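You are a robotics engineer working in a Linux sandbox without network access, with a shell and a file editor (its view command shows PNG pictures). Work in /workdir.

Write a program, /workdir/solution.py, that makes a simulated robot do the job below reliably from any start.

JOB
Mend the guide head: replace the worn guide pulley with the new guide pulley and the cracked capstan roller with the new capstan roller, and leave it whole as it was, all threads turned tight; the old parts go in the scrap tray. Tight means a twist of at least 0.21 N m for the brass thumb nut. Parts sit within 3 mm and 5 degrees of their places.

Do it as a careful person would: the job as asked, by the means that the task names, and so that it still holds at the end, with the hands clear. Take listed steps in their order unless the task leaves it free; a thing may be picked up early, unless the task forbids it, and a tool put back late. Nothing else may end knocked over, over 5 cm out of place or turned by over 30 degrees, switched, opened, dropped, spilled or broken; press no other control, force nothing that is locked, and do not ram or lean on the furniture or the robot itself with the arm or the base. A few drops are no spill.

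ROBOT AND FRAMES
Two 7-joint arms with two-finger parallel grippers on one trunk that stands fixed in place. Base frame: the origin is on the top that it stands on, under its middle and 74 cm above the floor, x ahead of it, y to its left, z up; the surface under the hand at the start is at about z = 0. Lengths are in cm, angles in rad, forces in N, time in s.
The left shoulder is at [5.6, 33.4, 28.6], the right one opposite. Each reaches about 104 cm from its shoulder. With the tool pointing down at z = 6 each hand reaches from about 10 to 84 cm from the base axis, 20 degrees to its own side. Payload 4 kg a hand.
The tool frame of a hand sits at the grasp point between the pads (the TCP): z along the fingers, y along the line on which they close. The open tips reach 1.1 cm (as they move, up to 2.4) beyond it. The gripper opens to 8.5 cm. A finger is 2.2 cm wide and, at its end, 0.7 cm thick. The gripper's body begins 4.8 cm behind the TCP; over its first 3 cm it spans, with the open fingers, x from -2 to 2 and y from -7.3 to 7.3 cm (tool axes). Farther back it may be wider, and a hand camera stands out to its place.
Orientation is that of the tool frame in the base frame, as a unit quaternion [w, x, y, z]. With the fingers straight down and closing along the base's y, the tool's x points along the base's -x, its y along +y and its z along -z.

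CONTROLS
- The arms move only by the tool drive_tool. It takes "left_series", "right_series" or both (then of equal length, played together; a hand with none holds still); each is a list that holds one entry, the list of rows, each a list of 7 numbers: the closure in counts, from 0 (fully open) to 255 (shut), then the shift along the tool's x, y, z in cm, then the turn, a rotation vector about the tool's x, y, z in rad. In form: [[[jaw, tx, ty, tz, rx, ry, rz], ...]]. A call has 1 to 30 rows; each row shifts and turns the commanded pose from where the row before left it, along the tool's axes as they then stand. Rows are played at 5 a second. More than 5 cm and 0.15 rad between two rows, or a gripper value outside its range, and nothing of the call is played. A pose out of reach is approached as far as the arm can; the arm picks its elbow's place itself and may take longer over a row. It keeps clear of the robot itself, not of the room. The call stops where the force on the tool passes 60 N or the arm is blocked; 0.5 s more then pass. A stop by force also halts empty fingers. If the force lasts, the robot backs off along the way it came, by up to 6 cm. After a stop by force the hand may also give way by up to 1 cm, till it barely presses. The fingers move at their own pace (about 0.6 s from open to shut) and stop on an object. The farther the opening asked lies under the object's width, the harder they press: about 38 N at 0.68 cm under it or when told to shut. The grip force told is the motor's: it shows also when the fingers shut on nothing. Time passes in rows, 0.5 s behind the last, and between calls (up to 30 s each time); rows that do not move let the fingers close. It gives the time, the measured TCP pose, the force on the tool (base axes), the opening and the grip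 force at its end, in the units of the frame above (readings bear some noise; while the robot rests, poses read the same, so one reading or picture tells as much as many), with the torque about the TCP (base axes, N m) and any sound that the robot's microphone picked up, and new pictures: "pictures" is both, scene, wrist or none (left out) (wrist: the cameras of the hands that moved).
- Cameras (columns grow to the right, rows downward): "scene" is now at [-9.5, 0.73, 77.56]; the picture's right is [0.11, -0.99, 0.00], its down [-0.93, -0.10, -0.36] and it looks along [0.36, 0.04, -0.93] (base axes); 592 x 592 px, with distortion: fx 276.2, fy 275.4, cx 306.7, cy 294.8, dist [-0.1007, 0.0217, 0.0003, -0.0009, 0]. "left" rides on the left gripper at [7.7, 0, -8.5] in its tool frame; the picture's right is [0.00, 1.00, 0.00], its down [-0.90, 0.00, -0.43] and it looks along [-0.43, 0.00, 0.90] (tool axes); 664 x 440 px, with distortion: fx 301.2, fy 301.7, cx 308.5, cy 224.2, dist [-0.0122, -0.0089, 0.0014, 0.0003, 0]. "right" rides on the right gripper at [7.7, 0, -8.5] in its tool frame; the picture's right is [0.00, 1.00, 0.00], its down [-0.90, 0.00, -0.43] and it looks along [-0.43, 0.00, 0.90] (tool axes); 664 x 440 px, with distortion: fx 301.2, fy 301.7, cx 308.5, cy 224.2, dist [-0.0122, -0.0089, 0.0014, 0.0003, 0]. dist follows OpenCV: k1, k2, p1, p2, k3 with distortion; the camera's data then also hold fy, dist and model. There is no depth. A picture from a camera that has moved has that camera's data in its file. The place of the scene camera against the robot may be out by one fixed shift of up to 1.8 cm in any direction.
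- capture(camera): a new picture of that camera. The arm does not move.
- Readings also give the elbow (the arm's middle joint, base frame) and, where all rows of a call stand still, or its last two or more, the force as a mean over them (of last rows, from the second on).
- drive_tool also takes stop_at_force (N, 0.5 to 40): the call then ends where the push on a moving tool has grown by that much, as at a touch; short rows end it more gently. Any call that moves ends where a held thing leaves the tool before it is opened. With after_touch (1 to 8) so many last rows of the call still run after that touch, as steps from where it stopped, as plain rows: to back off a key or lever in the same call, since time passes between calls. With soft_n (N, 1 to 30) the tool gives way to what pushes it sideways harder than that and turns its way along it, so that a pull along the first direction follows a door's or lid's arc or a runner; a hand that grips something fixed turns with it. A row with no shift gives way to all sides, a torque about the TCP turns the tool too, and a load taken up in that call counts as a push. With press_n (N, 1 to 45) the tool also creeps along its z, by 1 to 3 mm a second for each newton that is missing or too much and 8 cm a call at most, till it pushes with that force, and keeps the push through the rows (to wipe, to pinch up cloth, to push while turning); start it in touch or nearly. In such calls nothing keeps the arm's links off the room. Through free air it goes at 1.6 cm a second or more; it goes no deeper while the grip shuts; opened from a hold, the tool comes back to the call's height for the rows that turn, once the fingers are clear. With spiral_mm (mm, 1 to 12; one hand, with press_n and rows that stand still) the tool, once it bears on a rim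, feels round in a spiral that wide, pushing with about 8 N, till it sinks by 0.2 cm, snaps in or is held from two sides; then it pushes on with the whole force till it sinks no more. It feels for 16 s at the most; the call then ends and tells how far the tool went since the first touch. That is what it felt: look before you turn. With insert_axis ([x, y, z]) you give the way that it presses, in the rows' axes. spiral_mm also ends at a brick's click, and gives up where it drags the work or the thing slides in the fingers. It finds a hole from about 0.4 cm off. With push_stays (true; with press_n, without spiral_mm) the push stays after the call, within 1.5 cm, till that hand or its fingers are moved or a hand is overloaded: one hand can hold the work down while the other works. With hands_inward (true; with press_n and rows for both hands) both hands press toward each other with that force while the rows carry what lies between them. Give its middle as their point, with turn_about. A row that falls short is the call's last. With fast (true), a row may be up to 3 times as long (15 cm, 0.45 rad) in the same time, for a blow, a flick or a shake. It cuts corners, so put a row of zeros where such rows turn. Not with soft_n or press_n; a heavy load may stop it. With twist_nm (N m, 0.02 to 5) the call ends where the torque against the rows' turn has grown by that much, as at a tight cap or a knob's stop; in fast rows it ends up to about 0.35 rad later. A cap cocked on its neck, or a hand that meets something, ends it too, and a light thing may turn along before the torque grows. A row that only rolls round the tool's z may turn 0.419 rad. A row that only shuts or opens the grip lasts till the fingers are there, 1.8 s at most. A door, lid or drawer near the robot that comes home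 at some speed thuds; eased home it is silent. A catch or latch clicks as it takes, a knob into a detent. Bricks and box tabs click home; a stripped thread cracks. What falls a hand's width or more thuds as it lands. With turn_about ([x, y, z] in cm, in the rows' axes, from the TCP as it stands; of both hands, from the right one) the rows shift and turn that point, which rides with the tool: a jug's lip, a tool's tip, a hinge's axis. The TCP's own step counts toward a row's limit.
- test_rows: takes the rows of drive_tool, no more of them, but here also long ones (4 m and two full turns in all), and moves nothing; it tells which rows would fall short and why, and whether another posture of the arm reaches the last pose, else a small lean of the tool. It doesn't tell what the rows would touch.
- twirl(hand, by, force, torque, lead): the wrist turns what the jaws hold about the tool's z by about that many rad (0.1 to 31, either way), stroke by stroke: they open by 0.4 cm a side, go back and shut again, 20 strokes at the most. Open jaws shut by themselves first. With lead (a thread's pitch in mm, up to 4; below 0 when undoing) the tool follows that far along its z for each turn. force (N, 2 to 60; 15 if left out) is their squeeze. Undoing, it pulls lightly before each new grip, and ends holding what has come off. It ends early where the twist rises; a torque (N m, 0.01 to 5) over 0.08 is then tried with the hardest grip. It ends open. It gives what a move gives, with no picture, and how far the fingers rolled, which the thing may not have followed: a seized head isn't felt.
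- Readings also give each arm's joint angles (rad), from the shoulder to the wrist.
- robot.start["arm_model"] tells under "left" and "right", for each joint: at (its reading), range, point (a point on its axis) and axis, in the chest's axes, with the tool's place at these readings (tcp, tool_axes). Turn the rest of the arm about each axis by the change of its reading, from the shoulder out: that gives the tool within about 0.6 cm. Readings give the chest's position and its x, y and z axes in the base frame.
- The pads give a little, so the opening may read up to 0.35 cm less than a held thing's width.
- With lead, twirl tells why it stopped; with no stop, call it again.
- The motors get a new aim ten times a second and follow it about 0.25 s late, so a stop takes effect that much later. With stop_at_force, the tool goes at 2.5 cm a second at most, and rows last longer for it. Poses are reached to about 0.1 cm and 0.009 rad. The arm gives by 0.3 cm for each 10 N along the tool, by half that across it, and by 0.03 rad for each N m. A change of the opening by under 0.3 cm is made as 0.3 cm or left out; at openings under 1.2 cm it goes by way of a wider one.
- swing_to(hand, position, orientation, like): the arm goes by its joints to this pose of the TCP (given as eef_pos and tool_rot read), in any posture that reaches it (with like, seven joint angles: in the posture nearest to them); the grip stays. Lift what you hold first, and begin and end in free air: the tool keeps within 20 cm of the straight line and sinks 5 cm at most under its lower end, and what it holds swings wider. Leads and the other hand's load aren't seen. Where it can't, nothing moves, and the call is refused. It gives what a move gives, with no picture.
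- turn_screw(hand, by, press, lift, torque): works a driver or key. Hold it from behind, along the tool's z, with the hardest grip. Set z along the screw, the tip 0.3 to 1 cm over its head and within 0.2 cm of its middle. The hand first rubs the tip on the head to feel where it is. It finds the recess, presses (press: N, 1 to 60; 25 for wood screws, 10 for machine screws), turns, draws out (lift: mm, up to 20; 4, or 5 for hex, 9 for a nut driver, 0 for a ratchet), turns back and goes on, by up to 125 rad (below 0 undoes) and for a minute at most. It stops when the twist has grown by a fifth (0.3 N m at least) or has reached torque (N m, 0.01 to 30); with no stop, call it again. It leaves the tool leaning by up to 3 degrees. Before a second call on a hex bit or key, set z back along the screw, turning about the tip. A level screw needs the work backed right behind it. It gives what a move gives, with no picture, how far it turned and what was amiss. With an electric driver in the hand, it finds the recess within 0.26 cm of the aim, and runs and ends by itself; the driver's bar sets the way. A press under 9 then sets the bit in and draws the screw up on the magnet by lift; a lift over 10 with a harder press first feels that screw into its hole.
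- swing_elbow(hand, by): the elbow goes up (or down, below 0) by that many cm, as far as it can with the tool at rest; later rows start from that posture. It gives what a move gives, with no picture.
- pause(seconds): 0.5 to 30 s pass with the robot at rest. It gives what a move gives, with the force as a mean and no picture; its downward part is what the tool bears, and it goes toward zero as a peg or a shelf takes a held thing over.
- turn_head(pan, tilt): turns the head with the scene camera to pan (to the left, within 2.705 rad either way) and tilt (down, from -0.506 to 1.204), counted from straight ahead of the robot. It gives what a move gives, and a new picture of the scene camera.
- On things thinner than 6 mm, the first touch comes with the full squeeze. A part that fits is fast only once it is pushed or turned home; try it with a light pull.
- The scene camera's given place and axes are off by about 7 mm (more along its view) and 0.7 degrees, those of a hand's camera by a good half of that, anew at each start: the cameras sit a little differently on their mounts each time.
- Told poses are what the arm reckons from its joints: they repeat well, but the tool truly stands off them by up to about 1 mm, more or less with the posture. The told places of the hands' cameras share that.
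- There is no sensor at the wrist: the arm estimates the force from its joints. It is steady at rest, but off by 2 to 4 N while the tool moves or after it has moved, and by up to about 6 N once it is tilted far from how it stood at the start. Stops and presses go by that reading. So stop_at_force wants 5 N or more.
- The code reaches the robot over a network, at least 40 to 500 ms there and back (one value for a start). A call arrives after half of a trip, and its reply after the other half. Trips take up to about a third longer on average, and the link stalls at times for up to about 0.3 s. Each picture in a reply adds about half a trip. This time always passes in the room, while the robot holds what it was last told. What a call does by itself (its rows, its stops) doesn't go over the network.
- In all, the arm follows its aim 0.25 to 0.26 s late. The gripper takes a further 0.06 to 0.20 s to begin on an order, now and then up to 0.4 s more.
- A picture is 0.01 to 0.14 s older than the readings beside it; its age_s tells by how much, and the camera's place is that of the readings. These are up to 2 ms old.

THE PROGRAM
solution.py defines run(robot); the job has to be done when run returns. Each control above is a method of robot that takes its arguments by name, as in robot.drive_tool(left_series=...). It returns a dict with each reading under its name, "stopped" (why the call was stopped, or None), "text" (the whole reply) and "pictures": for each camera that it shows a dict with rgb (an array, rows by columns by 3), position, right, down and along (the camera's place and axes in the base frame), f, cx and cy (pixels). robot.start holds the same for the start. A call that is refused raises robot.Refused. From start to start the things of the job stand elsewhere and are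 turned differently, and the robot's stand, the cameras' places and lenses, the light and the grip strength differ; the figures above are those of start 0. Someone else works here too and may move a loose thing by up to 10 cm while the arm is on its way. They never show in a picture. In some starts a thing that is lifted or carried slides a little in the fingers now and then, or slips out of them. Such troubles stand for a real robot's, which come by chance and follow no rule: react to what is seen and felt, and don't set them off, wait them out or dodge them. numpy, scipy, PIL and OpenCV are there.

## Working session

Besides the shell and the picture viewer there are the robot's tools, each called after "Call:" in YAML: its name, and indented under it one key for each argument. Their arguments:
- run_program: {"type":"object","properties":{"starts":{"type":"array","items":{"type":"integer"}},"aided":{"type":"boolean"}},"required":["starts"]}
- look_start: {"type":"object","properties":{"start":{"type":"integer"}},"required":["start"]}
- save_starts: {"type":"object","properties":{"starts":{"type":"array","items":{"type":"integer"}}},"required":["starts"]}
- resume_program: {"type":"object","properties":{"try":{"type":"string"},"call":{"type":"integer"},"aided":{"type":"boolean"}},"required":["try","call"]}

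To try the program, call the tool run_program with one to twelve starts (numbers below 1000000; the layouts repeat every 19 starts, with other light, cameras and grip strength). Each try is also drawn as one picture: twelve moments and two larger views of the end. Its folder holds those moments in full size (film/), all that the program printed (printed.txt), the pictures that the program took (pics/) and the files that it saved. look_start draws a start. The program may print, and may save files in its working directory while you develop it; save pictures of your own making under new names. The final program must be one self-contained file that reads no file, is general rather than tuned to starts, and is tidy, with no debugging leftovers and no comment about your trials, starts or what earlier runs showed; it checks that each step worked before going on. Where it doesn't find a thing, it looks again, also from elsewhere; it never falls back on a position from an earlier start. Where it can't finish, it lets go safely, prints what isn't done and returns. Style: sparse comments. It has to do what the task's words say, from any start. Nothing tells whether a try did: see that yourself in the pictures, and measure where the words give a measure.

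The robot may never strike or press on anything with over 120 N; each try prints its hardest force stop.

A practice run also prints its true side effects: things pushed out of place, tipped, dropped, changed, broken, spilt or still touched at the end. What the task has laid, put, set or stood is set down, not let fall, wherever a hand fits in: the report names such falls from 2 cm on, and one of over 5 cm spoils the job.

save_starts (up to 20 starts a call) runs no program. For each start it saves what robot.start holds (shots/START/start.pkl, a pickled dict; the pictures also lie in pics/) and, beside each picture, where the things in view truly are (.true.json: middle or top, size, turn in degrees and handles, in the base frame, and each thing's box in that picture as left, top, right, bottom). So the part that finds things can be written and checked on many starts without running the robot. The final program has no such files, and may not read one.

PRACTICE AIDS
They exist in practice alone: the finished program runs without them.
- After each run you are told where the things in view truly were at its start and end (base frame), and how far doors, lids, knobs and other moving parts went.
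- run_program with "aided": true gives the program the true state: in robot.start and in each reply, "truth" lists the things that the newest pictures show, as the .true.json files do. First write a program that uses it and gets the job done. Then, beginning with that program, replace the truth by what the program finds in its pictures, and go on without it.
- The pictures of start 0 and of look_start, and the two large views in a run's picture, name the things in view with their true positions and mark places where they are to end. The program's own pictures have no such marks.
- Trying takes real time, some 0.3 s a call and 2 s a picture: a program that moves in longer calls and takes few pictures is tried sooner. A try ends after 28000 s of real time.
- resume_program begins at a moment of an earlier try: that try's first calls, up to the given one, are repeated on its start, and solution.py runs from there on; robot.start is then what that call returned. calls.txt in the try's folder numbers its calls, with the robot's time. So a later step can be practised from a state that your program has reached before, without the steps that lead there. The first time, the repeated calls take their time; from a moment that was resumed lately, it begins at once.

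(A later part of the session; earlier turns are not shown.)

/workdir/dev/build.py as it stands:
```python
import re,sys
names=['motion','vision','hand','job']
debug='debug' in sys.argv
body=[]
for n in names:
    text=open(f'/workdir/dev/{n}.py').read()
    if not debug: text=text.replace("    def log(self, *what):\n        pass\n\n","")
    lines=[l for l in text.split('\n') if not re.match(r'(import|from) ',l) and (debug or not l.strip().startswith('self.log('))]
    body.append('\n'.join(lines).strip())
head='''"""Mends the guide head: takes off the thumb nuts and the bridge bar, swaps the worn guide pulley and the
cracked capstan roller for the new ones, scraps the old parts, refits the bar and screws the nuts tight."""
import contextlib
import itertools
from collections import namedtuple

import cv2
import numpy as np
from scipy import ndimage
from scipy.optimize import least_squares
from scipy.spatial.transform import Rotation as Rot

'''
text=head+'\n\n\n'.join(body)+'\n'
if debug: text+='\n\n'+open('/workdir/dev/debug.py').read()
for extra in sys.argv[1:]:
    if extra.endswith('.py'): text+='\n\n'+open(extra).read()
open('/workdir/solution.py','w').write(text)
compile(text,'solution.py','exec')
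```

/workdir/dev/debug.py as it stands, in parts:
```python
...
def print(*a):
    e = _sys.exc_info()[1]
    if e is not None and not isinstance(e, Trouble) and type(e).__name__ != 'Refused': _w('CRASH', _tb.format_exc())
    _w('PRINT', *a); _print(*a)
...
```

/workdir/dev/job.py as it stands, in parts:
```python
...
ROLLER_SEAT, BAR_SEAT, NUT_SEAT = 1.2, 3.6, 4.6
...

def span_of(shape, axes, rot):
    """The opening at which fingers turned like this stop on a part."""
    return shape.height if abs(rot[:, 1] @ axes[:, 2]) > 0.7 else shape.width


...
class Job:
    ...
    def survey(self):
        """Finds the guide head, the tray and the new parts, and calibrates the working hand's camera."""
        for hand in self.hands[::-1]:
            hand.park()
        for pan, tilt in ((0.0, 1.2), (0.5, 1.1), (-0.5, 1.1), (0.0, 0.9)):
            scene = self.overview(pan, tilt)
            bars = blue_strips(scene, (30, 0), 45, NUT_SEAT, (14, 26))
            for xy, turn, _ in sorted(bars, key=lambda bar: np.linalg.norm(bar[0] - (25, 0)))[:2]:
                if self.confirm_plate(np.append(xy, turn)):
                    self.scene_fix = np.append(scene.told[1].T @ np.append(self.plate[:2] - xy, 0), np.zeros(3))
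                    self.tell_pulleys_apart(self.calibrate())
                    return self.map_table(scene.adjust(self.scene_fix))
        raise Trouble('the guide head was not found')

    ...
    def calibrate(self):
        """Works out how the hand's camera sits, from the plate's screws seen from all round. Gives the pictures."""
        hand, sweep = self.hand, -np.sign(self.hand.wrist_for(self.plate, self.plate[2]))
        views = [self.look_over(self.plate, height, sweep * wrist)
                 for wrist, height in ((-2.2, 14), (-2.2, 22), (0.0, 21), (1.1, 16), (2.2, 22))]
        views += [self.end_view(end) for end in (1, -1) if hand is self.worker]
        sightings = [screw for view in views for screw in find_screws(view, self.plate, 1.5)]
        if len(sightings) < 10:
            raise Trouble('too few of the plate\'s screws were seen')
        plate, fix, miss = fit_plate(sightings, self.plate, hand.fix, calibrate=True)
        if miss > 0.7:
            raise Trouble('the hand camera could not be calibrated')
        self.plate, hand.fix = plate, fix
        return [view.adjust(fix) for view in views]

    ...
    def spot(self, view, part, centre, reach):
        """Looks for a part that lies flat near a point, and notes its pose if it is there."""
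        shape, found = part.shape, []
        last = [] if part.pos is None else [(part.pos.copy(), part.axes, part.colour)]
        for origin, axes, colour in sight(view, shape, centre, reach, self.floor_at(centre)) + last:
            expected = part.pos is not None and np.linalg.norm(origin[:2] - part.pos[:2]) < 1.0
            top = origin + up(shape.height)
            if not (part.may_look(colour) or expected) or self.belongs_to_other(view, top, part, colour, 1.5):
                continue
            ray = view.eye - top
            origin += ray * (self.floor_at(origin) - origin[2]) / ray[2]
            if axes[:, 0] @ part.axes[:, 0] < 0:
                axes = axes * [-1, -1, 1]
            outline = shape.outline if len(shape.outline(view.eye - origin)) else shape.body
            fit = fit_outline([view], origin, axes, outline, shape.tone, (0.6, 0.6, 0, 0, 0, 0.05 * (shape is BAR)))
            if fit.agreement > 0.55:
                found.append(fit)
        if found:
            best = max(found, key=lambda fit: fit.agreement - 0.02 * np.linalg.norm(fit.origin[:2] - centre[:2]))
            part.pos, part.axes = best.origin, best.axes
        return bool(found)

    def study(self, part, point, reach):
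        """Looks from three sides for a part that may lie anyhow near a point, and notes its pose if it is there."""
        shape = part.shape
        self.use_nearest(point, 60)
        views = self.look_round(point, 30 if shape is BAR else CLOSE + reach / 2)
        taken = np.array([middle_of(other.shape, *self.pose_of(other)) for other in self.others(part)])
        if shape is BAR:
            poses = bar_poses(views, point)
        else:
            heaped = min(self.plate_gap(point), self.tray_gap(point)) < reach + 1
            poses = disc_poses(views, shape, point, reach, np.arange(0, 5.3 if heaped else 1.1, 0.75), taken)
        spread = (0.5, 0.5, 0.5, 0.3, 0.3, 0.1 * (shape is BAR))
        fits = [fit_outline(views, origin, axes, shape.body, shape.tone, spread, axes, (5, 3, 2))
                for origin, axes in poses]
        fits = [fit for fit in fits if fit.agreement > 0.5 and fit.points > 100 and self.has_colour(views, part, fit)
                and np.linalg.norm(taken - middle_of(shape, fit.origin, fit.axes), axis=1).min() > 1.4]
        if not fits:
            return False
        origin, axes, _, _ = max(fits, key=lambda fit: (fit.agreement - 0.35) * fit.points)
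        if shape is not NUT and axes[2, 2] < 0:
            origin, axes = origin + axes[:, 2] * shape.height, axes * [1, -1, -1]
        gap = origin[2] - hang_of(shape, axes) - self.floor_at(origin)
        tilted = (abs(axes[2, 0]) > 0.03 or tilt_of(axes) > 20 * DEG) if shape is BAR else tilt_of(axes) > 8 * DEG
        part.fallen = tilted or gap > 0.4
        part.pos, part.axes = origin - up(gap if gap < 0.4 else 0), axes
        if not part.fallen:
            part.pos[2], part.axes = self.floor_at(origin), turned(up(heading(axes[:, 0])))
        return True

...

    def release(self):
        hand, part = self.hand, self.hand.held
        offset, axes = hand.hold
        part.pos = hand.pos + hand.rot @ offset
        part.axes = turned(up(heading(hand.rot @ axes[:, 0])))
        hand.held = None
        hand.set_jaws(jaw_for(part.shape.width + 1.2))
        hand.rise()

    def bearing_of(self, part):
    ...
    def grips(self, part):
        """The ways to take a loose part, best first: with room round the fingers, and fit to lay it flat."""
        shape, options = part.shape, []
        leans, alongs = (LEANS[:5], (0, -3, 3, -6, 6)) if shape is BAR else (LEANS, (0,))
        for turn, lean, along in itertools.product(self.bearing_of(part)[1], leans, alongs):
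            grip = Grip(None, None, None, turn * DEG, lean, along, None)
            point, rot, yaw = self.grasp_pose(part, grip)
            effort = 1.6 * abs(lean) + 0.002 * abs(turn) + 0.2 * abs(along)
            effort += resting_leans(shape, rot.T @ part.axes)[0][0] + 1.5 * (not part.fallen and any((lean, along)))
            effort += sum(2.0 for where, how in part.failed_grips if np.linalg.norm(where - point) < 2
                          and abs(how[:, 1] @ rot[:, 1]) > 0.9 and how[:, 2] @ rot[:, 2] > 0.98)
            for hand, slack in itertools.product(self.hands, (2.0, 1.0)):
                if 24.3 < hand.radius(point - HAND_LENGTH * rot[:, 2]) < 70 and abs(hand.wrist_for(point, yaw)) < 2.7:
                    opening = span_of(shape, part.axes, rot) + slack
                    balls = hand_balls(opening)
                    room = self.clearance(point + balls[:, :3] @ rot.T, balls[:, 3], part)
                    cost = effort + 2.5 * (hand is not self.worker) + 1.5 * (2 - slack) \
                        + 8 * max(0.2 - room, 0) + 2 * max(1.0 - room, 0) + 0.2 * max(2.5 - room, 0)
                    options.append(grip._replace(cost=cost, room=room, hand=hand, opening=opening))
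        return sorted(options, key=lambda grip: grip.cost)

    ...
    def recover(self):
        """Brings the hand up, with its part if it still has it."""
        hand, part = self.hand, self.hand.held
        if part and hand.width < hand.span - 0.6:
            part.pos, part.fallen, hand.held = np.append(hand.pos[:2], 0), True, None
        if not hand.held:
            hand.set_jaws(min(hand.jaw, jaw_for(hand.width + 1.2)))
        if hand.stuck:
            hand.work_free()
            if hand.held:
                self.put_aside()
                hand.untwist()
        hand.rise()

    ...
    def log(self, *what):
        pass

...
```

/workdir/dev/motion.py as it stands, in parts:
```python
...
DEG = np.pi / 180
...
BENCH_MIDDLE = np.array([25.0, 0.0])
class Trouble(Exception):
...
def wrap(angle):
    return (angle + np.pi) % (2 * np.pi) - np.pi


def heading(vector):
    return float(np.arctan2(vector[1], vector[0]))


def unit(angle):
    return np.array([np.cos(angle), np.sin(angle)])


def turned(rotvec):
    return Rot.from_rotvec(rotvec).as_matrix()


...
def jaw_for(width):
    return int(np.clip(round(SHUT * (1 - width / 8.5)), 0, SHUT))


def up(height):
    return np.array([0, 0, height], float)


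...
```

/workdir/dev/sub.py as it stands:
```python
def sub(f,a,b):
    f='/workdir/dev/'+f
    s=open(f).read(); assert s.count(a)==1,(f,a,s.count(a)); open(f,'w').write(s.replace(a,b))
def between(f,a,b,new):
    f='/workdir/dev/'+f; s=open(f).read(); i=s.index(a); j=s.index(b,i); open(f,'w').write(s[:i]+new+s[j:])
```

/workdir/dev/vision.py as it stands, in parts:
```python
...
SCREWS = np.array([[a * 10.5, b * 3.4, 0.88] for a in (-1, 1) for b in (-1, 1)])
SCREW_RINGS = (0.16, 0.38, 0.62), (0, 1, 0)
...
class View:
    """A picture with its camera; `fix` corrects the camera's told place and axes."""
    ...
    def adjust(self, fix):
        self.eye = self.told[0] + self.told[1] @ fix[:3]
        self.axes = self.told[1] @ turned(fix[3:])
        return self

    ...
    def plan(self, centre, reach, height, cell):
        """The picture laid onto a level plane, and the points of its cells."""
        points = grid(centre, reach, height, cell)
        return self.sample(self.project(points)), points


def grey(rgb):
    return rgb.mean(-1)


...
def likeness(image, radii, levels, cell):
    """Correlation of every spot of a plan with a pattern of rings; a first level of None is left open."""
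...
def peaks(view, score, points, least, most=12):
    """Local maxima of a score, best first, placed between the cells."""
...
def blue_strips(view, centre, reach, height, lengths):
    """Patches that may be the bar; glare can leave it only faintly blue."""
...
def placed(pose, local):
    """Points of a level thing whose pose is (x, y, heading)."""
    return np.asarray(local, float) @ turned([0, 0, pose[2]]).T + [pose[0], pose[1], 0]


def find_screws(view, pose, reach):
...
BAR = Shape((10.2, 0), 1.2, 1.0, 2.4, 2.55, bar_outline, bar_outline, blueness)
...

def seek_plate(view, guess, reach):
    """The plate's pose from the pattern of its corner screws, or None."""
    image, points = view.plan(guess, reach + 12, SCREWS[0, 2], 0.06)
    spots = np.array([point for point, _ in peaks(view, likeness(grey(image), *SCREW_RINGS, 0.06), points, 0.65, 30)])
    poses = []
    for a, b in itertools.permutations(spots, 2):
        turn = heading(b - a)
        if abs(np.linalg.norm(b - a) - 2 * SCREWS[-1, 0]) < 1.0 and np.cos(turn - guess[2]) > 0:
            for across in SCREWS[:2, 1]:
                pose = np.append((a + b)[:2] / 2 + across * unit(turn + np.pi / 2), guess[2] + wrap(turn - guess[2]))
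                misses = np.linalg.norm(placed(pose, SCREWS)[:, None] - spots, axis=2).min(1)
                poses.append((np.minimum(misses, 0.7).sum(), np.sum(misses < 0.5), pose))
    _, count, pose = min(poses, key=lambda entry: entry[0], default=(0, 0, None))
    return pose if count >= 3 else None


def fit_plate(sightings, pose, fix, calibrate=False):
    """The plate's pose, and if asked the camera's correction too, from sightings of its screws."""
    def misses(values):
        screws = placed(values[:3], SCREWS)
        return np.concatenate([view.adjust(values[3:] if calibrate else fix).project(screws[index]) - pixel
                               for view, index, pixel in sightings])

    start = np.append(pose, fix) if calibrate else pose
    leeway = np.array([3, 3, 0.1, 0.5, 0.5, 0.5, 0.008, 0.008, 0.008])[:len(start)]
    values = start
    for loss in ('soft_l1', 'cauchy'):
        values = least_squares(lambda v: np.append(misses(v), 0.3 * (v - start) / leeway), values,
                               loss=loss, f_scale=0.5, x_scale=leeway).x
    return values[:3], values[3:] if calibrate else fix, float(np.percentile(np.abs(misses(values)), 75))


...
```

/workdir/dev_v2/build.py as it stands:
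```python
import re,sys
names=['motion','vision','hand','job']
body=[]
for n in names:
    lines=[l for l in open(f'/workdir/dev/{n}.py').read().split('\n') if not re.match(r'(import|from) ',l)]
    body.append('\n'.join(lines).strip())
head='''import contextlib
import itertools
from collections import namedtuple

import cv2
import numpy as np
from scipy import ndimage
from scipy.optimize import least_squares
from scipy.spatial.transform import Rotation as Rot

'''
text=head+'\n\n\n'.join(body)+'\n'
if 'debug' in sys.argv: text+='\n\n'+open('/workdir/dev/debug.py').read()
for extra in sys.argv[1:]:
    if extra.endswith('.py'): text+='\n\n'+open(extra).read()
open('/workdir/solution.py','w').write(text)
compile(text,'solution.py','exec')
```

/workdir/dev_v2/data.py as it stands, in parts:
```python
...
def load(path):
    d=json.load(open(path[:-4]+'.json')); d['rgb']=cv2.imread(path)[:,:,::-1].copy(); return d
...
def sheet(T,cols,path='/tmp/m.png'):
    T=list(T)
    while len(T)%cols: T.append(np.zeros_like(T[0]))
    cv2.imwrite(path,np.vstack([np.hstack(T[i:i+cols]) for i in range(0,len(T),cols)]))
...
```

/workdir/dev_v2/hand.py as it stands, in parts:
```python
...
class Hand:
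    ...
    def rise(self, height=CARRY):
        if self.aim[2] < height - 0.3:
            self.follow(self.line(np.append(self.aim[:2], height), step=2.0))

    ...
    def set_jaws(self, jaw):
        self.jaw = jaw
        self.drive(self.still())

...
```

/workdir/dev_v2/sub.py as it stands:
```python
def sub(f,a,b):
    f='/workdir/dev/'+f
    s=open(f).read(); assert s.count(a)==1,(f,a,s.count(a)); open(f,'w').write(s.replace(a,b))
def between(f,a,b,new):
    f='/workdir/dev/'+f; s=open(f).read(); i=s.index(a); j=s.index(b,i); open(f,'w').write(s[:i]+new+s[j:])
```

```bash
cd /workdir; head -50 runs/045_start100/log.txt | cut -c1-200; ls runs/045_start100/pics | head -30; head -30 runs/045_start100/calls.txt; grep -n -A25 "refit the bridge" runs/045_start108/log.txt | cut -c1-200; grep -n -A12 "take off the bridge" runs/045_start108/log.txt | cut -c1-200
```

```text
[0 0s] STEP find the guide head, the tray and the new parts
   # 44 115.20 left hand out of reach, approached as far as the arm can: row 22 (row 22: joint 1, 6 at its end (1 is at the shoulder); short by 2.0 cm and 0.017 rad) [33.0, -65.18, 38.04] [-19.64, 60.
   # 45 116.00 left hand out of reach, approached as far as the arm can: row 1 (row 1: joint 1, 6 at its end (1 is at the shoulder); short by 3.9 cm and 0.052 rad) [32.99, -65.18, 38.04] [-19.6, 60.75
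PRINT survey : the arm fell short
[45 116s] RECOVER
   # 48 118.40 left hand out of reach, approached as far as the arm can: row 1 (row 1: joint 1, 6 at its end (1 is at the shoulder); short by 2.4 cm and 0.0 rad) [32.99, -65.18, 38.04] [-19.51, 60.64,
   ! 50 swing_to [-1.632, 0.583, -1.424, 1.299, 0.585, 1.719, -0.126] [32.99, -65.18, 38.04]
PRINT survey : the guide head was not found
[93 223s] RECOVER
PRINT survey : the guide head was not found
[145 342s] RECOVER
PRINT survey : the guide head was not found
[188 441s] RECOVER
PRINT survey : the guide head was not found
[240 559s] RECOVER
PRINT survey : the guide head was not found
[283 656s] RECOVER
   # 328 762.40 left hand out of reach, approached as far as the arm can: row 22 (row 22: joint 1, 6 at its end (1 is at the shoulder); short by 2.5 cm and 0.017 rad) [33.09, -65.2, 38.05] [-19.61, 60
   # 329 763.40 left hand out of reach, approached as far as the arm can: row 1 (row 1: joint 1, 6 at its end (1 is at the shoulder); short by 3.9 cm and 0.052 rad) [33.08, -65.2, 38.05] [-19.58, 60.6
PRINT survey : the arm fell short
[329 763s] RECOVER
   # 332 765.80 left hand out of reach, approached as far as the arm can: row 1 (row 1: joint 1, 6 at its end (1 is at the shoulder); short by 2.4 cm and 0.0 rad) [33.09, -65.2, 38.05] [-19.45, 60.58,
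   ! 334 swing_to [-1.616, 0.539, -1.337, 1.297, 0.527, 1.689, -0.028] [33.09, -65.2, 38.05]
PRINT survey : the guide head was not found
PRINT Not done: find the guide head, the tray and the new parts; take off a thumb nut; take off a thumb nut; take off the bridge bar; scrap the worn guide pulley; fit the new guide pulley; scrap the c
[377 873s] RECOVER
000_left.json
000_left.png
000_right.json
000_right.png
000_scene.json
000_scene.png
005_scene.json
005_scene.png
009_right.json
009_right.png
011_right.json
011_right.png
014_right.json
014_right.png
018_scene.json
018_scene.png
022_right.json
022_right.png
024_right.json
024_right.png
027_right.json
027_right.png
031_scene.json
031_scene.png
035_right.json
035_right.png
037_right.json
037_right.png
040_right.json
040_right.png
1 5.7 s drive_tool
2 11.5 s drive_tool
3 12.7 s turn_head
4 19.5 s drive_tool
5 21.2 s drive_tool
6 21.3 s capture
7 23.5 s drive_tool
8 23.6 s capture
9 27.8 s drive_tool
10 27.9 s capture
11 34.8 s drive_tool
12 35.8 s drive_tool
13 37.2 s turn_head
14 44.0 s drive_tool
15 45.0 s drive_tool
16 45.1 s capture
17 47.1 s drive_tool
18 47.1 s capture
19 51.1 s drive_tool
20 51.2 s capture
21 58.2 s drive_tool
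22 59.2 s drive_tool
23 61.0 s turn_head
24 67.7 s drive_tool
25 68.7 s drive_tool
26 68.8 s capture
27 70.8 s drive_tool
28 71.0 s capture
29 75.0 s drive_tool
30 75.1 s capture
106:[263 590s] STEP refit the bridge bar
107-[267 596s] plate [25.39 -0.02] 270.13 seat moved [ 0. -0.]
108-[269 599s] spot bridge bar True from z 19.93 [40.51 18.08  0.  ] q 0.94 
109-[270 599s] spot worn guide pulley True from z 19.93 [23.29 21.76  0.4 ] q 1.00 
110-[270 599s] spot cracked capstan roller True from z 19.93 [28.68 26.41  0.4 ] q 1.00 
111-[271 599s] grip right turn 0.00 lean 0.00 along 0 open 4.40 room 2.12 cost 0.08
112-[273 604s] spot bridge bar True from z 9.62 [40.48 18.08  0.  ] q 1.00 
113-[275 606s] spot bridge bar False from z 4.33 [40.48 18.08  0.  ]
114-PRINT mount bridge bar: it is not where it was seen
115-[275 606s] RECOVER
116-[281 616s] plate [25.39 -0.02] 270.10 seat moved [-0.    0.01]
117-[283 620s] spot bridge bar False from z 19.93 [40.48 18.08  0.  ]
118-[305 671s] study bridge bar [44.82 23.95  0.  ] 3 True q 1.00 [45.85 25.23  0.5 ] [0. 0. 1.] fallen False 
119-[306 671s] spot cracked capstan roller True from z 30.02 [28.72 26.21  0.4 ] q 1.00 
120-[308 671s] grip left turn 0.00 lean 0.00 along 0 open 4.40 room 6.12 cost 2.50
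121-[311 684s] spot bridge bar True from z 9.60 [45.87 25.24  0.  ] q 0.99 
122-[313 686s] spot bridge bar True from z 4.35 [45.89 25.24  0.  ] q 1.00 
123-[315 689s] spot bridge bar True from z 2.59 [45.87 25.23  0.  ] q 0.97 
124-[318 693s] set_down [40.44 20.88  0.  ] 240.33 lean -0.10 []
125-[320 700s] inspect True [-0.05 -0.02  2.6 ] was [0.1  0.   2.59] tilt [-0.13  0.1 ] q 0.87 w 2.39 
126-[326 712s] spot bridge bar True from z 16.98 [40.47 20.85  0.  ] q 1.00 
127-[330 728s] spot bridge bar True from z 19.89 [40.43 20.97  0.  ] q 0.89 
128-[331 728s] spot worn guide pulley True from z 19.89 [23.31 21.74  0.4 ] q 0.81 
129-[331 728s] spot cracked capstan roller True from z 19.89 [28.7  26.38  0.4 ] q 1.00 
130-[332 728s] grip right turn 0.00 lean 0.00 along 0 open 4.40 room 2.06 cost 0.09
131-[334 734s] spot bridge bar True from z 9.48 [40.43 20.98  0.  ] q 1.00 
44:[110 335s] STEP take off the bridge bar
45-[114 342s] plate [25.41 -0.02] 270.09 seat moved [0.05 0.03]
46-[121 353s] set_down [40.41 17.98  0.  ] 240.09 lean -0.00 []
47-[123 356s] inspect True [-0.07 -0.07  2.68] was [0.02 0.   2.5 ] tilt [-0.01  0.41] q 0.92 w 2.39 
48-[129 368s] spot bridge bar True from z 17.10 [40.52 18.07  0.  ] q 1.00 
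49-[129 368s] STEP scrap the worn guide pulley
50-[131 371s] tray [(array([25.65, 23.92]), 180, 0.48, 88), (array([25.96, 23.91]), 0, 0.49, 88), (array([25.96, 23.91]), 180, 0.49, 88), (array([25.96, 23.91]), 180, 0.49, 88)]
51-[134 377s] plate [25.43 -0.01] 270.04 seat moved [0.01 0.01]
52-[141 390s] set_down [23.25 21.72  0.4 ] 269.87 lean 0.00 []
53-[143 394s] inspect True [-0.09 -0.05  2.42] was [-0.06  0.    2.42] tilt [-0.34 -0.57] q 1.00 w 4.67 
54-[149 405s] spot worn guide pulley True from z 12.04 [23.25 21.75  0.4 ] q 1.00 
55-[151 408s] tray [(array([25.95, 23.94]), -179, 0.59, 88), (array([25.96, 23.94]), -179, 0.56, 88), (array([25.96, 23.94]), -179, 0.56, 88), (array([25.96, 23.94]), -179, 0.56, 88)]
56-[151 408s] STEP fit the new guide pulley
```

View /workdir/runs/045_start100/film.png

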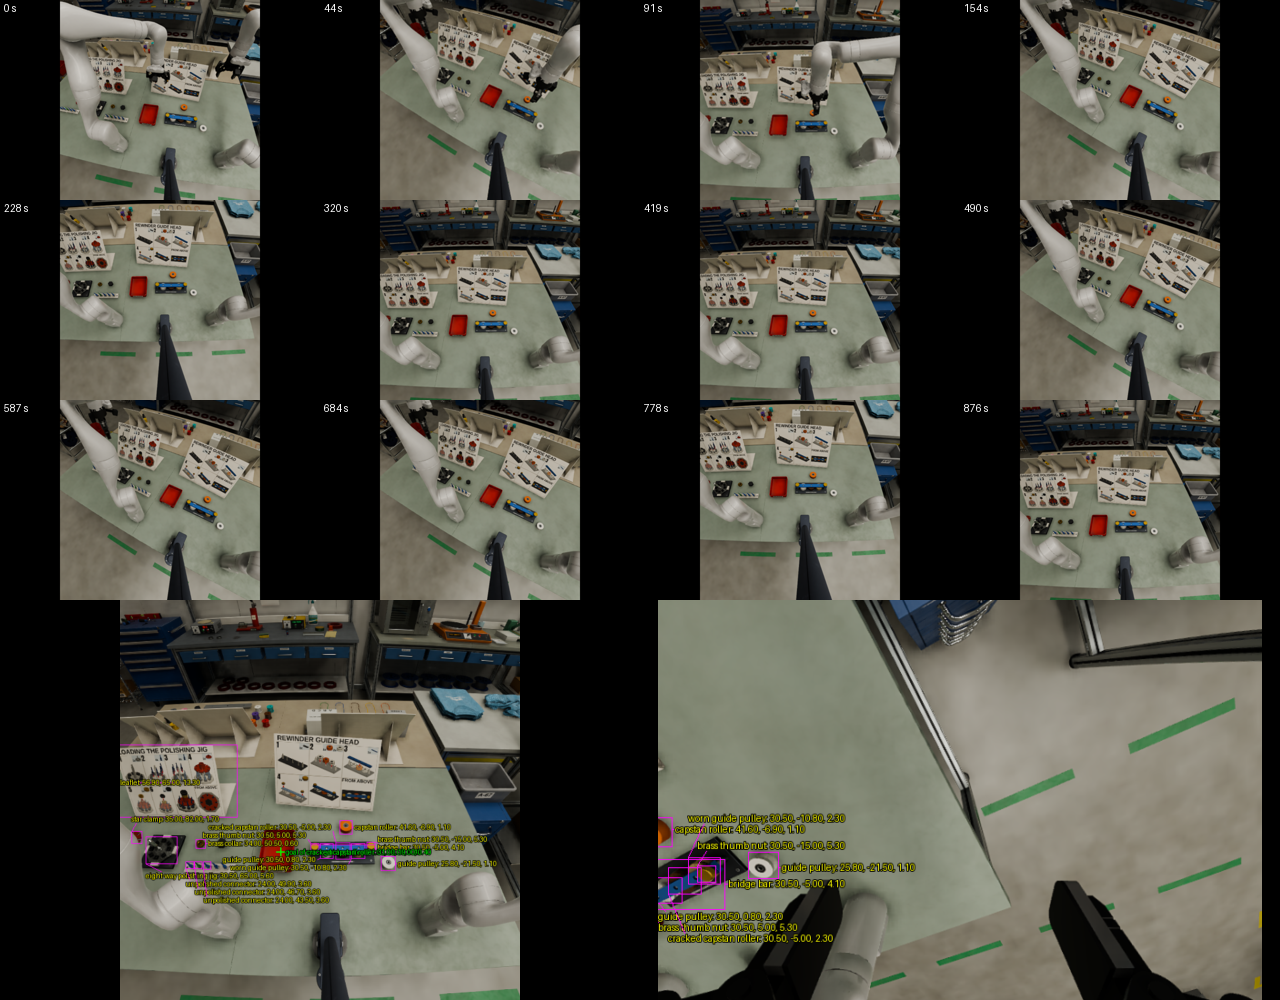

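```bash
cd /workdir; cat dev/data.py
```

```text
import sys; sys.path.insert(0,'/workdir/dev')
import pickle,glob,json,cv2,numpy as np
np.set_printoptions(precision=3, suppress=True, linewidth=200)
def load(path):
    d=json.load(open(path[:-4]+'.json')); d['rgb']=cv2.imread(path)[:,:,::-1].copy(); return d
def run15(s):
    d=f'/workdir/runs/015_start{s}'
    log=pickle.load(open(d+'/log.pkl','rb'))
    files=sorted(f for f in glob.glob(d+'/pics/*.png') if '/000_' not in f)
    return [(e,f) for e,f in zip(log,files)]
S15=[20,23,25,28,33,37,32,26]
def thing(T,name): return [t for t in T if t['name']==name and 'centre' in t]
def overlay(v,o,A,outline,tone,half=45,scale=4,centre=None,reach=3):
    import vision
    _,local,across,edges,strong=vision.trace_edges(v,o,A,outline,tone,reach)
    px=v.project(o+local@A.T); c=np.round(px.mean(0) if centre is None else centre).astype(int)
    M=np.array([[scale,0,-(c[0]-half)*scale],[0,scale,-(c[1]-half)*scale]],float)
    im=cv2.warpAffine(np.clip(v.rgb*170,0,255).astype(np.uint8),M,(2*half*scale,2*half*scale),flags=cv2.INTER_CUBIC)[:,:,::-1].copy()
    for p,e,s in zip(px,edges,strong):
        cv2.circle(im,tuple(np.round(M@[*p,1]).astype(int)),1,(0,255,0),-1)
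        if s: cv2.circle(im,tuple(np.round(M@[*e,1]).astype(int)),1,(255,0,255),-1)
    return im
def sheet(T,cols,path='/tmp/m.png'):
    T=list(T)
    while len(T)%cols: T.append(np.zeros_like(T[0]))
    cv2.imwrite(path,np.vstack([np.hstack(T[i:i+cols]) for i in range(0,len(T),cols)]))
def recs(run):
    """records with the files of the pictures taken up to each"""
    R=pickle.load(open(f'/workdir/runs/{run}/rec.pkl','rb'))
    files=sorted((f for f in glob.glob(f'/workdir/runs/{run}/pics/*.png') if '/000_' not in f),key=lambda f:int(f.split('/')[-1].split('_')[0]))
    for r in R: r['files']=files[max(0,r['pic']-3):r['pic']]; r['file']=files[r['pic']-1]; r['run']=run
    return R
```

View /workdir/runs/045_start100/pics/009_right.png

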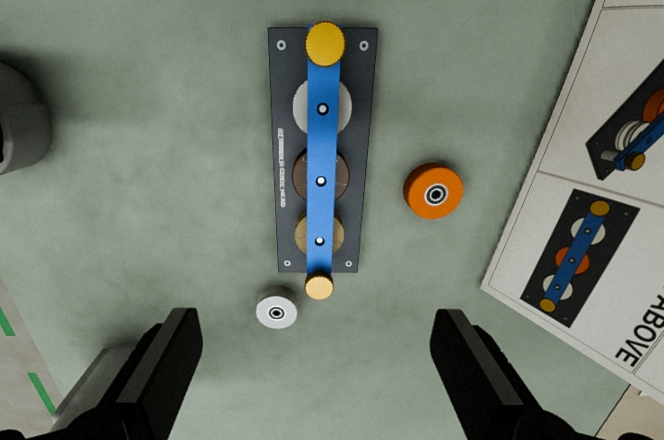

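```bash
cd /workdir; cat > /tmp/a.py <<'EOF'
from data import *
from vision import *
for n in ('009','011','014'):
    v=View(load(f'/workdir/runs/045_start100/pics/{n}_right.png'),np.zeros(6))
    true=np.array([30.5,-5,-np.pi/2])
    image,points=v.plan(true,18,0.88,0.06)
    P=peaks(v,likeness(grey(image),*SCREW_RINGS,0.06),points,0.5,30)
    print(n,v.eye,[(p[:2].round(2),round(s,2)) for p,s in P if np.linalg.norm(placed(true,SCREWS)-p,axis=1).min()<1.5],len(P))
    print(seek_plate(v,true,6))
s=View(load('/workdir/runs/045_start100/pics/005_scene.png'),np.zeros(6))
print(blue_strips(s,(30,0),45,4.6,(14,26)))
v=View(load(f'/workdir/runs/045_start100/pics/009_right.png'),np.zeros(6))
T=[]
for g in placed(true,SCREWS):
    im,_=v.plan(g,1.5,0.88,0.01); T.append(np.clip(im*170,0,255).astype(np.uint8)[:,:,::-1])
sheet(T,4)
EOF
dev/py /tmp/a.py
```

```text
009 [29.9   2.23 30.61] [(array([34.62,  5.13]), 0.97), (array([27.54,  5.13]), 0.96), (array([ 27.5 , -16.83]), 0.95)] 8
None
011 [35.21  0.39 30.51] [(array([33.86,  5.09]), 0.97), (array([26.79,  5.1 ]), 0.96), (array([ 33.84, -16.87]), 0.95), (array([ 26.71, -16.86]), 0.94)] 8
None
014 [22.7  -3.26 30.4 ] [(array([ 35.24, -15.74]), 0.96), (array([ 28.11, -15.69]), 0.96), (array([28.14,  6.22]), 0.94)] 8
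None
[(array([30.1, -5.4]), 1.5707963267948966, 22.79999542236328)]
```

```bash
cd /workdir; cat > /tmp/e3.py <<'EOF'
from sub import *
between('vision.py', 'def seek_plate(', 'def fit_plate(', '''def seek_plate(view, guess, reach):
    """The plate's pose from the pattern of its corner screws, or None. An error in the camera's height scales it."""
    image, points = view.plan(guess, reach + 12, SCREWS[0, 2], 0.06)
    spots = np.array([point for point, _ in peaks(view, likeness(grey(image), *SCREW_RINGS, 0.06), points, 0.65, 30)])
    poses = []
    for a, b in itertools.permutations(spots, 2):
        turn, scale = heading(b - a), np.linalg.norm(b - a) / (2 * SCREWS[-1, 0])
        if abs(scale - 1) < 0.11 and np.cos(turn - guess[2]) > 0:
            screws = SCREWS * (scale, scale, 1)
            for across in screws[:2, 1]:
                pose = np.append((a + b)[:2] / 2 + across * unit(turn + np.pi / 2), guess[2] + wrap(turn - guess[2]))
                misses = np.linalg.norm(placed(pose, screws)[:, None] - spots, axis=2).min(1)
                poses.append((np.minimum(misses, 0.7).sum() + 3 * abs(scale - 1), np.sum(misses < 0.5), pose))
    _, count, pose = min(poses, key=lambda entry: entry[0], default=(0, 0, None))
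    return pose if count >= 3 else None


''')
between('job.py', "        sightings = [screw for view in views for screw in find_screws(view, self.plate, 1.5)]", "        if miss > 0.7:", '''        plate, fix = self.plate, hand.fix
        for reach in (2.2, 0.8):
            sightings = [screw for view in views for screw in find_screws(view.adjust(fix), plate, reach)]
            if len(sightings) < 10:
                raise Trouble("too few of the plate's screws were seen")
            plate, fix, miss = fit_plate(sightings, plate, fix, calibrate=True)
''')
sub('job.py', "blue_strips(scene, (30, 0), 45, NUT_SEAT, (14, 26))", "blue_strips(scene, (45, 0), 40, NUT_SEAT, (14, 26))")
sub('job.py', "np.linalg.norm(bar[0] - (25, 0))", "np.linalg.norm(bar[0] - BENCH_MIDDLE)")
sub('job.py', '''            origin, axes = origin + axes[:, 2] * shape.height, axes * [1, -1, -1]
''', '''            origin, axes = origin + axes[:, 2] * shape.height, axes * [1, -1, -1]
        axes = turned_like(axes, part.axes)
''')
sub('job.py', '''            if axes[:, 0] @ part.axes[:, 0] < 0:
                axes = axes * [-1, -1, 1]
''', '''            axes = turned_like(axes, part.axes)
''')
sub('job.py', '''def span_of(shape''', '''def turned_like(axes, before):
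    """The parts look the same end for end, so a part is taken to lie the way round that it did before."""
    return axes * [-1, -1, 1] if axes[:, 0] @ before[:, 0] < 0 else axes


def span_of(shape''')
sub('job.py', "0.002 * abs(turn) + 0.2 * abs(along)", "(0.02 if shape is BAR else 0.002) * abs(turn) + 0.2 * abs(along)")
EOF
dev/py /tmp/e3.py; grep -n "\.axes = \|part.axes =" dev/job.py; for s in 99 101 102 103 104 105 106 107 108 109 110; do grep survey runs/045_start$s/log.txt | cut -c1-150; done; ls runs/045_start101/pics | head -40 | tr '\n' ' '
```

```text
365:            part.pos, part.axes = best.origin, best.axes
393:        part.pos, part.axes = origin - up(gap if gap < 0.4 else 0), axes
395:            part.pos[2], part.axes = self.floor_at(origin), turned(up(heading(axes[:, 0])))
506:        part.axes = turned(up(heading(hand.rot @ axes[:, 0])))
[20 43s] survey [25.56 14.9   4.71] [25.71 39.24  3.14] [ 0.36  0.22 -0.54] [0.09 0.04 0.28] worn [25.56  9.1   1.2 ] [13.24  6.15  0.  ] [27.49 -3.3 
[20 47s] survey [25.54 -9.97  4.71] [25.64 13.68 -3.13] [ 0.56 -0.34 -0.61] [ 0.39 -0.04 -0.12] worn [ 25.55 -15.77   1.2 ] [14.58 -2.07  0.  ] [ 22.2
[20 44s] survey [30.42 -5.07  4.71] [30.82 19.67  0.01] [-0.05  0.1  -0.3 ] [-0.04 -0.02  0.09] worn [ 30.42 -10.87   1.2 ] [ 31.18 -22.24   0.  ] [ 2
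[20 43s] survey [30.44  5.11  4.71] [30.48 29.79 -3.13] [ 0.34 -0.04  0.6 ] [-0.06  0.12  0.2 ] worn [30.44 -0.69  1.2 ] [ 28.42 -22.1    0.  ] [16.83
[20 44s] survey [30.56 10.02  4.71] [31.61 34.78 -3.14] [-0.23  0.26 -0.33] [ 0.07 -0.14 -0.24] worn [30.57  4.22  1.2 ] [42.85  1.65  0.  ] [7.84 8.4
[21 50s] survey [25.54 14.95  4.71] [26.23 40.07 -0.  ] [ 0.24  0.06 -0.41] [ 0.08 -0.28  0.3 ] worn [25.55  9.15  1.2 ] [15.46 14.35  0.  ] [33.9  -7
[20 44s] survey [30.49  4.9   4.71] [31.13 29.37 -3.13] [0.08 0.12 0.03] [ 0.09  0.02 -0.2 ] worn [30.5 -0.9  1.2] [42.91 -6.97  0.  ] [20.78 -4.9   0
[20 48s] survey [30.53 14.99  4.71] [31.34 40.29  3.14] [ 0.05  0.44 -0.25] [ 0.01  0.45 -0.08] worn [30.53  9.19  1.2 ] [18.62 -0.45  0.  ] [41.27  9
[20 55s] survey [25.43  0.    4.71] [25.73 24.3   3.14] [ 0.55  0.16 -0.29] [ 0.07 -0.23 -0.6 ] worn [25.42 -5.8   1.2 ] [ 15.63 -22.6    0.  ] [ 26.2
[20 49s] survey [25.36 15.04  4.71] [26.8  39.68 -0.01] [-0.09 -0.39  0.77] [-0.18  0.01  0.31] worn [25.37  9.24  1.2 ] [35.82 18.73  0.  ] [13.43 10
[20 52s] survey [30.42  0.01  4.71] [31.05 23.58  3.14] [0.12 0.09 0.46] [ 0.12 -0.15 -0.12] worn [30.43 -5.79  1.2 ] [40.36  7.4   0.  ] [ 31.63 -29.
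000_left.json 000_left.png 000_right.json 000_right.png 000_scene.json 000_scene.png 004_scene.json 004_scene.png 008_right.json 008_right.png 011_right.json 011_right.png 013_right.json 013_right.png 016_right.json 016_right.png 018_right.json 018_right.png 021_right.json 021_right.png 024_right.json 024_right.png 026_right.json 026_right.png 029_right.json 029_right.png 080_right.json 080_right.png 087_right.json 087_right.png 090_right.json 090_right.png 136_right.json 136_right.png 142_right.json 142_right.png 144_right.json 144_right.png 147_right.json 147_right.png 
```

```bash
cd /workdir; cat > /tmp/e4.py <<'EOF'
from sub import *
sub('job.py', '''    def release(self):
        hand, part = self.hand, self.hand.held
        offset, axes = hand.hold
        part.pos = hand.pos + hand.rot @ offset
        part.axes = turned(up(heading(hand.rot @ axes[:, 0])))
        hand.held = None
        hand.set_jaws(jaw_for(part.shape.width + 1.2))
        hand.rise()
''', '''    def note_loose(self):
        hand, part = self.hand, self.hand.held
        offset, axes = hand.hold
        part.pos = hand.pos + hand.rot @ offset
        part.axes = turned(up(heading(hand.rot @ axes[:, 0])))
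        hand.held = None

    def release(self):
        hand, part = self.hand, self.hand.held
        self.note_loose()
        hand.set_jaws(jaw_for(part.shape.width + 1.2))
        hand.rise()
''')
sub('job.py', '''            part.pos, part.fallen, hand.held = np.append(hand.pos[:2], 0), True, None
''', '''            self.note_loose()
            part.pos[2], part.fallen = 0, True
''')
EOF
dev/py /tmp/e4.py
cat > /tmp/a.py <<'EOF'
from data import *
from vision import *
import re
rng=np.random.default_rng(1)
for s in (99,101,102,103,104,105,106,107,108,109,110):
    run=f'/workdir/runs/045_start{s}'
    files=sorted(f for f in glob.glob(run+'/pics/*.png') if '/000_' not in f and 'scene' not in f)[:8]
    line=[l for l in open(run+'/log.txt') if ' survey [' in l][0]
    g=[np.array(x.split(),float) for x in re.findall(r'\[([^\]]*)\]',line)[1:5]]
    true,fix0=g[0],np.r_[g[2],g[3]*DEG]
    out=[]
    for k in range(6):
        err=np.r_[rng.normal(0,0.7,2),(-1)**k*(1.2+0.3*k),rng.normal(0,0.6*DEG,3)]
        views=[]
        for f in files:
            v=View(load(f),fix0+err); v.told=(v.eye,v.axes); views.append(v.adjust(np.zeros(6)))
        plate=seek_plate(views[0],true+[1,1,0.02],6)
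        if plate is None: out.append('NONE'); continue
        fix=np.zeros(6); ns=[]
        for reach in (2.2,0.8):
            S=[x for v in views[1:] for x in find_screws(v.adjust(fix),plate,reach)]; ns.append(len(S))
            if len(S)<10: break
            plate,fix,miss=fit_plate(S,plate,fix,calibrate=True)
        out.append(f'{ns} m{miss:.2f} e{np.abs(plate-true)[:2].max():.2f} f{np.abs(fix+err)[:3].max():.2f}')
    print(s,' | '.join(out))
v=View(load('/workdir/runs/045_start100/pics/009_right.png'),np.zeros(6)); print(seek_plate(v,np.array([30.1,-5.4,-np.pi/2]),6))
EOF
dev/py /tmp/a.py
```

```text
99 [26, 26] m0.26 e0.00 f0.02 | [24, 26] m0.25 e0.00 f0.02 | [24, 26] m0.26 e0.00 f0.01 | [25, 26] m0.26 e0.00 f0.01 | [18, 26] m0.26 e0.00 f0.04 | [13, 26] m0.24 e0.00 f0.01
101 [9] m0.24 e2.27 f1.48 | [23, 23] m0.14 e0.01 f0.02 | [20, 23] m0.14 e0.01 f0.02 | [22, 23] m0.14 e0.01 f0.01 | [19, 23] m0.14 e0.01 f0.03 | [11, 23] m0.14 e0.01 f0.05
102 [26, 26] m0.18 e0.00 f0.02 | [24, 26] m0.19 e0.00 f0.03 | [20, 26] m0.19 e0.00 f0.02 | [23, 26] m0.19 e0.00 f0.03 | [20, 26] m0.19 e0.00 f0.05 | [19, 26] m0.19 e0.00 f0.01
103 [26, 26] m0.13 e0.01 f0.01 | [10, 26] m0.14 e0.00 f0.03 | [24, 26] m0.13 e0.01 f0.01 | [22, 26] m0.13 e0.01 f0.04 | [24, 26] m0.13 e0.01 f0.03 | [15, 26] m0.13 e0.00 f0.03
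104 [16, 24] m0.15 e0.00 f0.05 | [12, 24] m0.15 e0.00 f0.02 | [23, 25] m0.15 e0.00 f0.01 | [21, 25] m0.15 e0.00 f0.01 | [14, 24] m0.14 e0.00 f0.01 | [14, 25] m0.15 e0.00 f0.02
105 [26, 26] m0.15 e0.00 f0.02 | [21, 26] m0.14 e0.00 f0.05 | [26, 26] m0.15 e0.00 f0.02 | [17, 26] m0.15 e0.00 f0.02 | [24, 26] m0.15 e0.00 f0.01 | [18, 26] m0.15 e0.00 f0.01
106 [17, 26] m0.32 e0.00 f0.04 | [15, 26] m0.32 e0.00 f0.02 | [16, 26] m0.32 e0.00 f0.05 | [15, 26] m0.32 e0.00 f0.03 | [10, 26] m0.31 e0.00 f0.03 | [11, 26] m0.32 e0.00 f0.06
107 [26, 26] m0.14 e0.00 f0.01 | [24, 26] m0.14 e0.00 f0.01 | [24, 26] m0.14 e0.00 f0.01 | [15, 26] m0.14 e0.00 f0.01 | [19, 26] m0.14 e0.00 f0.04 | [14, 26] m0.14 e0.00 f0.02
108 [26, 26] m0.21 e0.00 f0.02 | [12, 26] m0.21 e0.00 f0.01 | [26, 26] m0.21 e0.00 f0.02 | [20, 26] m0.20 e0.00 f0.01 | [14, 26] m0.20 e0.00 f0.05 | [18, 26] m0.20 e0.00 f0.02
109 [18, 26] m0.20 e0.00 f0.03 | [21, 26] m0.21 e0.00 f0.02 | [22, 26] m0.21 e0.00 f0.00 | [23, 26] m0.21 e0.00 f0.03 | [13, 26] m0.21 e0.00 f0.01 | [11, 26] m0.20 e0.00 f0.06
110 [26, 26] m0.18 e0.00 f0.01 | [23, 26] m0.18 e0.00 f0.01 | [15, 26] m0.18 e0.00 f0.01 | [15, 26] m0.18 e0.00 f0.06 | [18, 26] m0.18 e0.00 f0.01 | [13, 26] m0.18 e0.00 f0.03
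[31.076 -5.858 -1.572]
```

```bash
cd /workdir; cat > /tmp/e5.py <<'EOF'
from sub import *
sub('job.py', "        for reach in (2.2, 0.8):\n", "        for reach, least in ((2.2, 6), (0.8, 10)):\n")
sub('job.py', "if len(sightings) < 10:", "if len(sightings) < least:")
EOF
dev/py /tmp/e5.py; python3 dev/build.py; dev/py dev/lint.py; python3 dev/build.py debug; grep -h -E "test |on to" runs/045_start104/log.txt | cut -c1-90 | head -24; grep -c CRASH runs/045_*/log.txt | tr '\n' ' '
```

```text
undefined {}
unknown attrs set()
unused []
long []
[533 988s] test 56.90 [0.01 0.   2.7 ] -0.20 True
[534 991s]   on to 86.90 0.10
[538 997s] test 0.33 [0.02 0.01 2.71] -0.17 True
[539 999s]   on to 30.33 0.46
[543 1004s] test 5.21 [-0.09  0.07  2.62] -0.19 True
[544 1006s]   on to 35.21 0.21
[548 1011s] test 0.44 [ 0.09 -0.02  2.73] 0.00 True
[549 1013s]   on to 30.44 0.54
[615 1148s] test 64.65 [-0.04  0.03  2.59] -0.28 True
[616 1150s]   on to 94.65 0.07
[620 1157s] test 5.46 [-0.05  0.06  2.7 ] -0.29 True
[621 1159s]   on to 35.46 0.23
[625 1163s] test 1.87 [ 0.07 -0.05  2.69] -0.23 True
[626 1165s]   on to 31.87 0.39
[630 1171s] test 23.78 [-0.09  0.06  2.74] 0.02 True
[631 1173s]   on to 53.78 0.39
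runs/045_start100/log.txt:0 runs/045_start101/log.txt:0 runs/045_start102/log.txt:0 runs/045_start103/log.txt:0 runs/045_start104/log.txt:0 runs/045_start105/log.txt:0 runs/045_start106/log.txt:0 runs/045_start107/log.txt:0 runs/045_start108/log.txt:0 runs/045_start109/log.txt:0 runs/045_start110/log.txt:0 runs/045_start99/log.txt:0 
```

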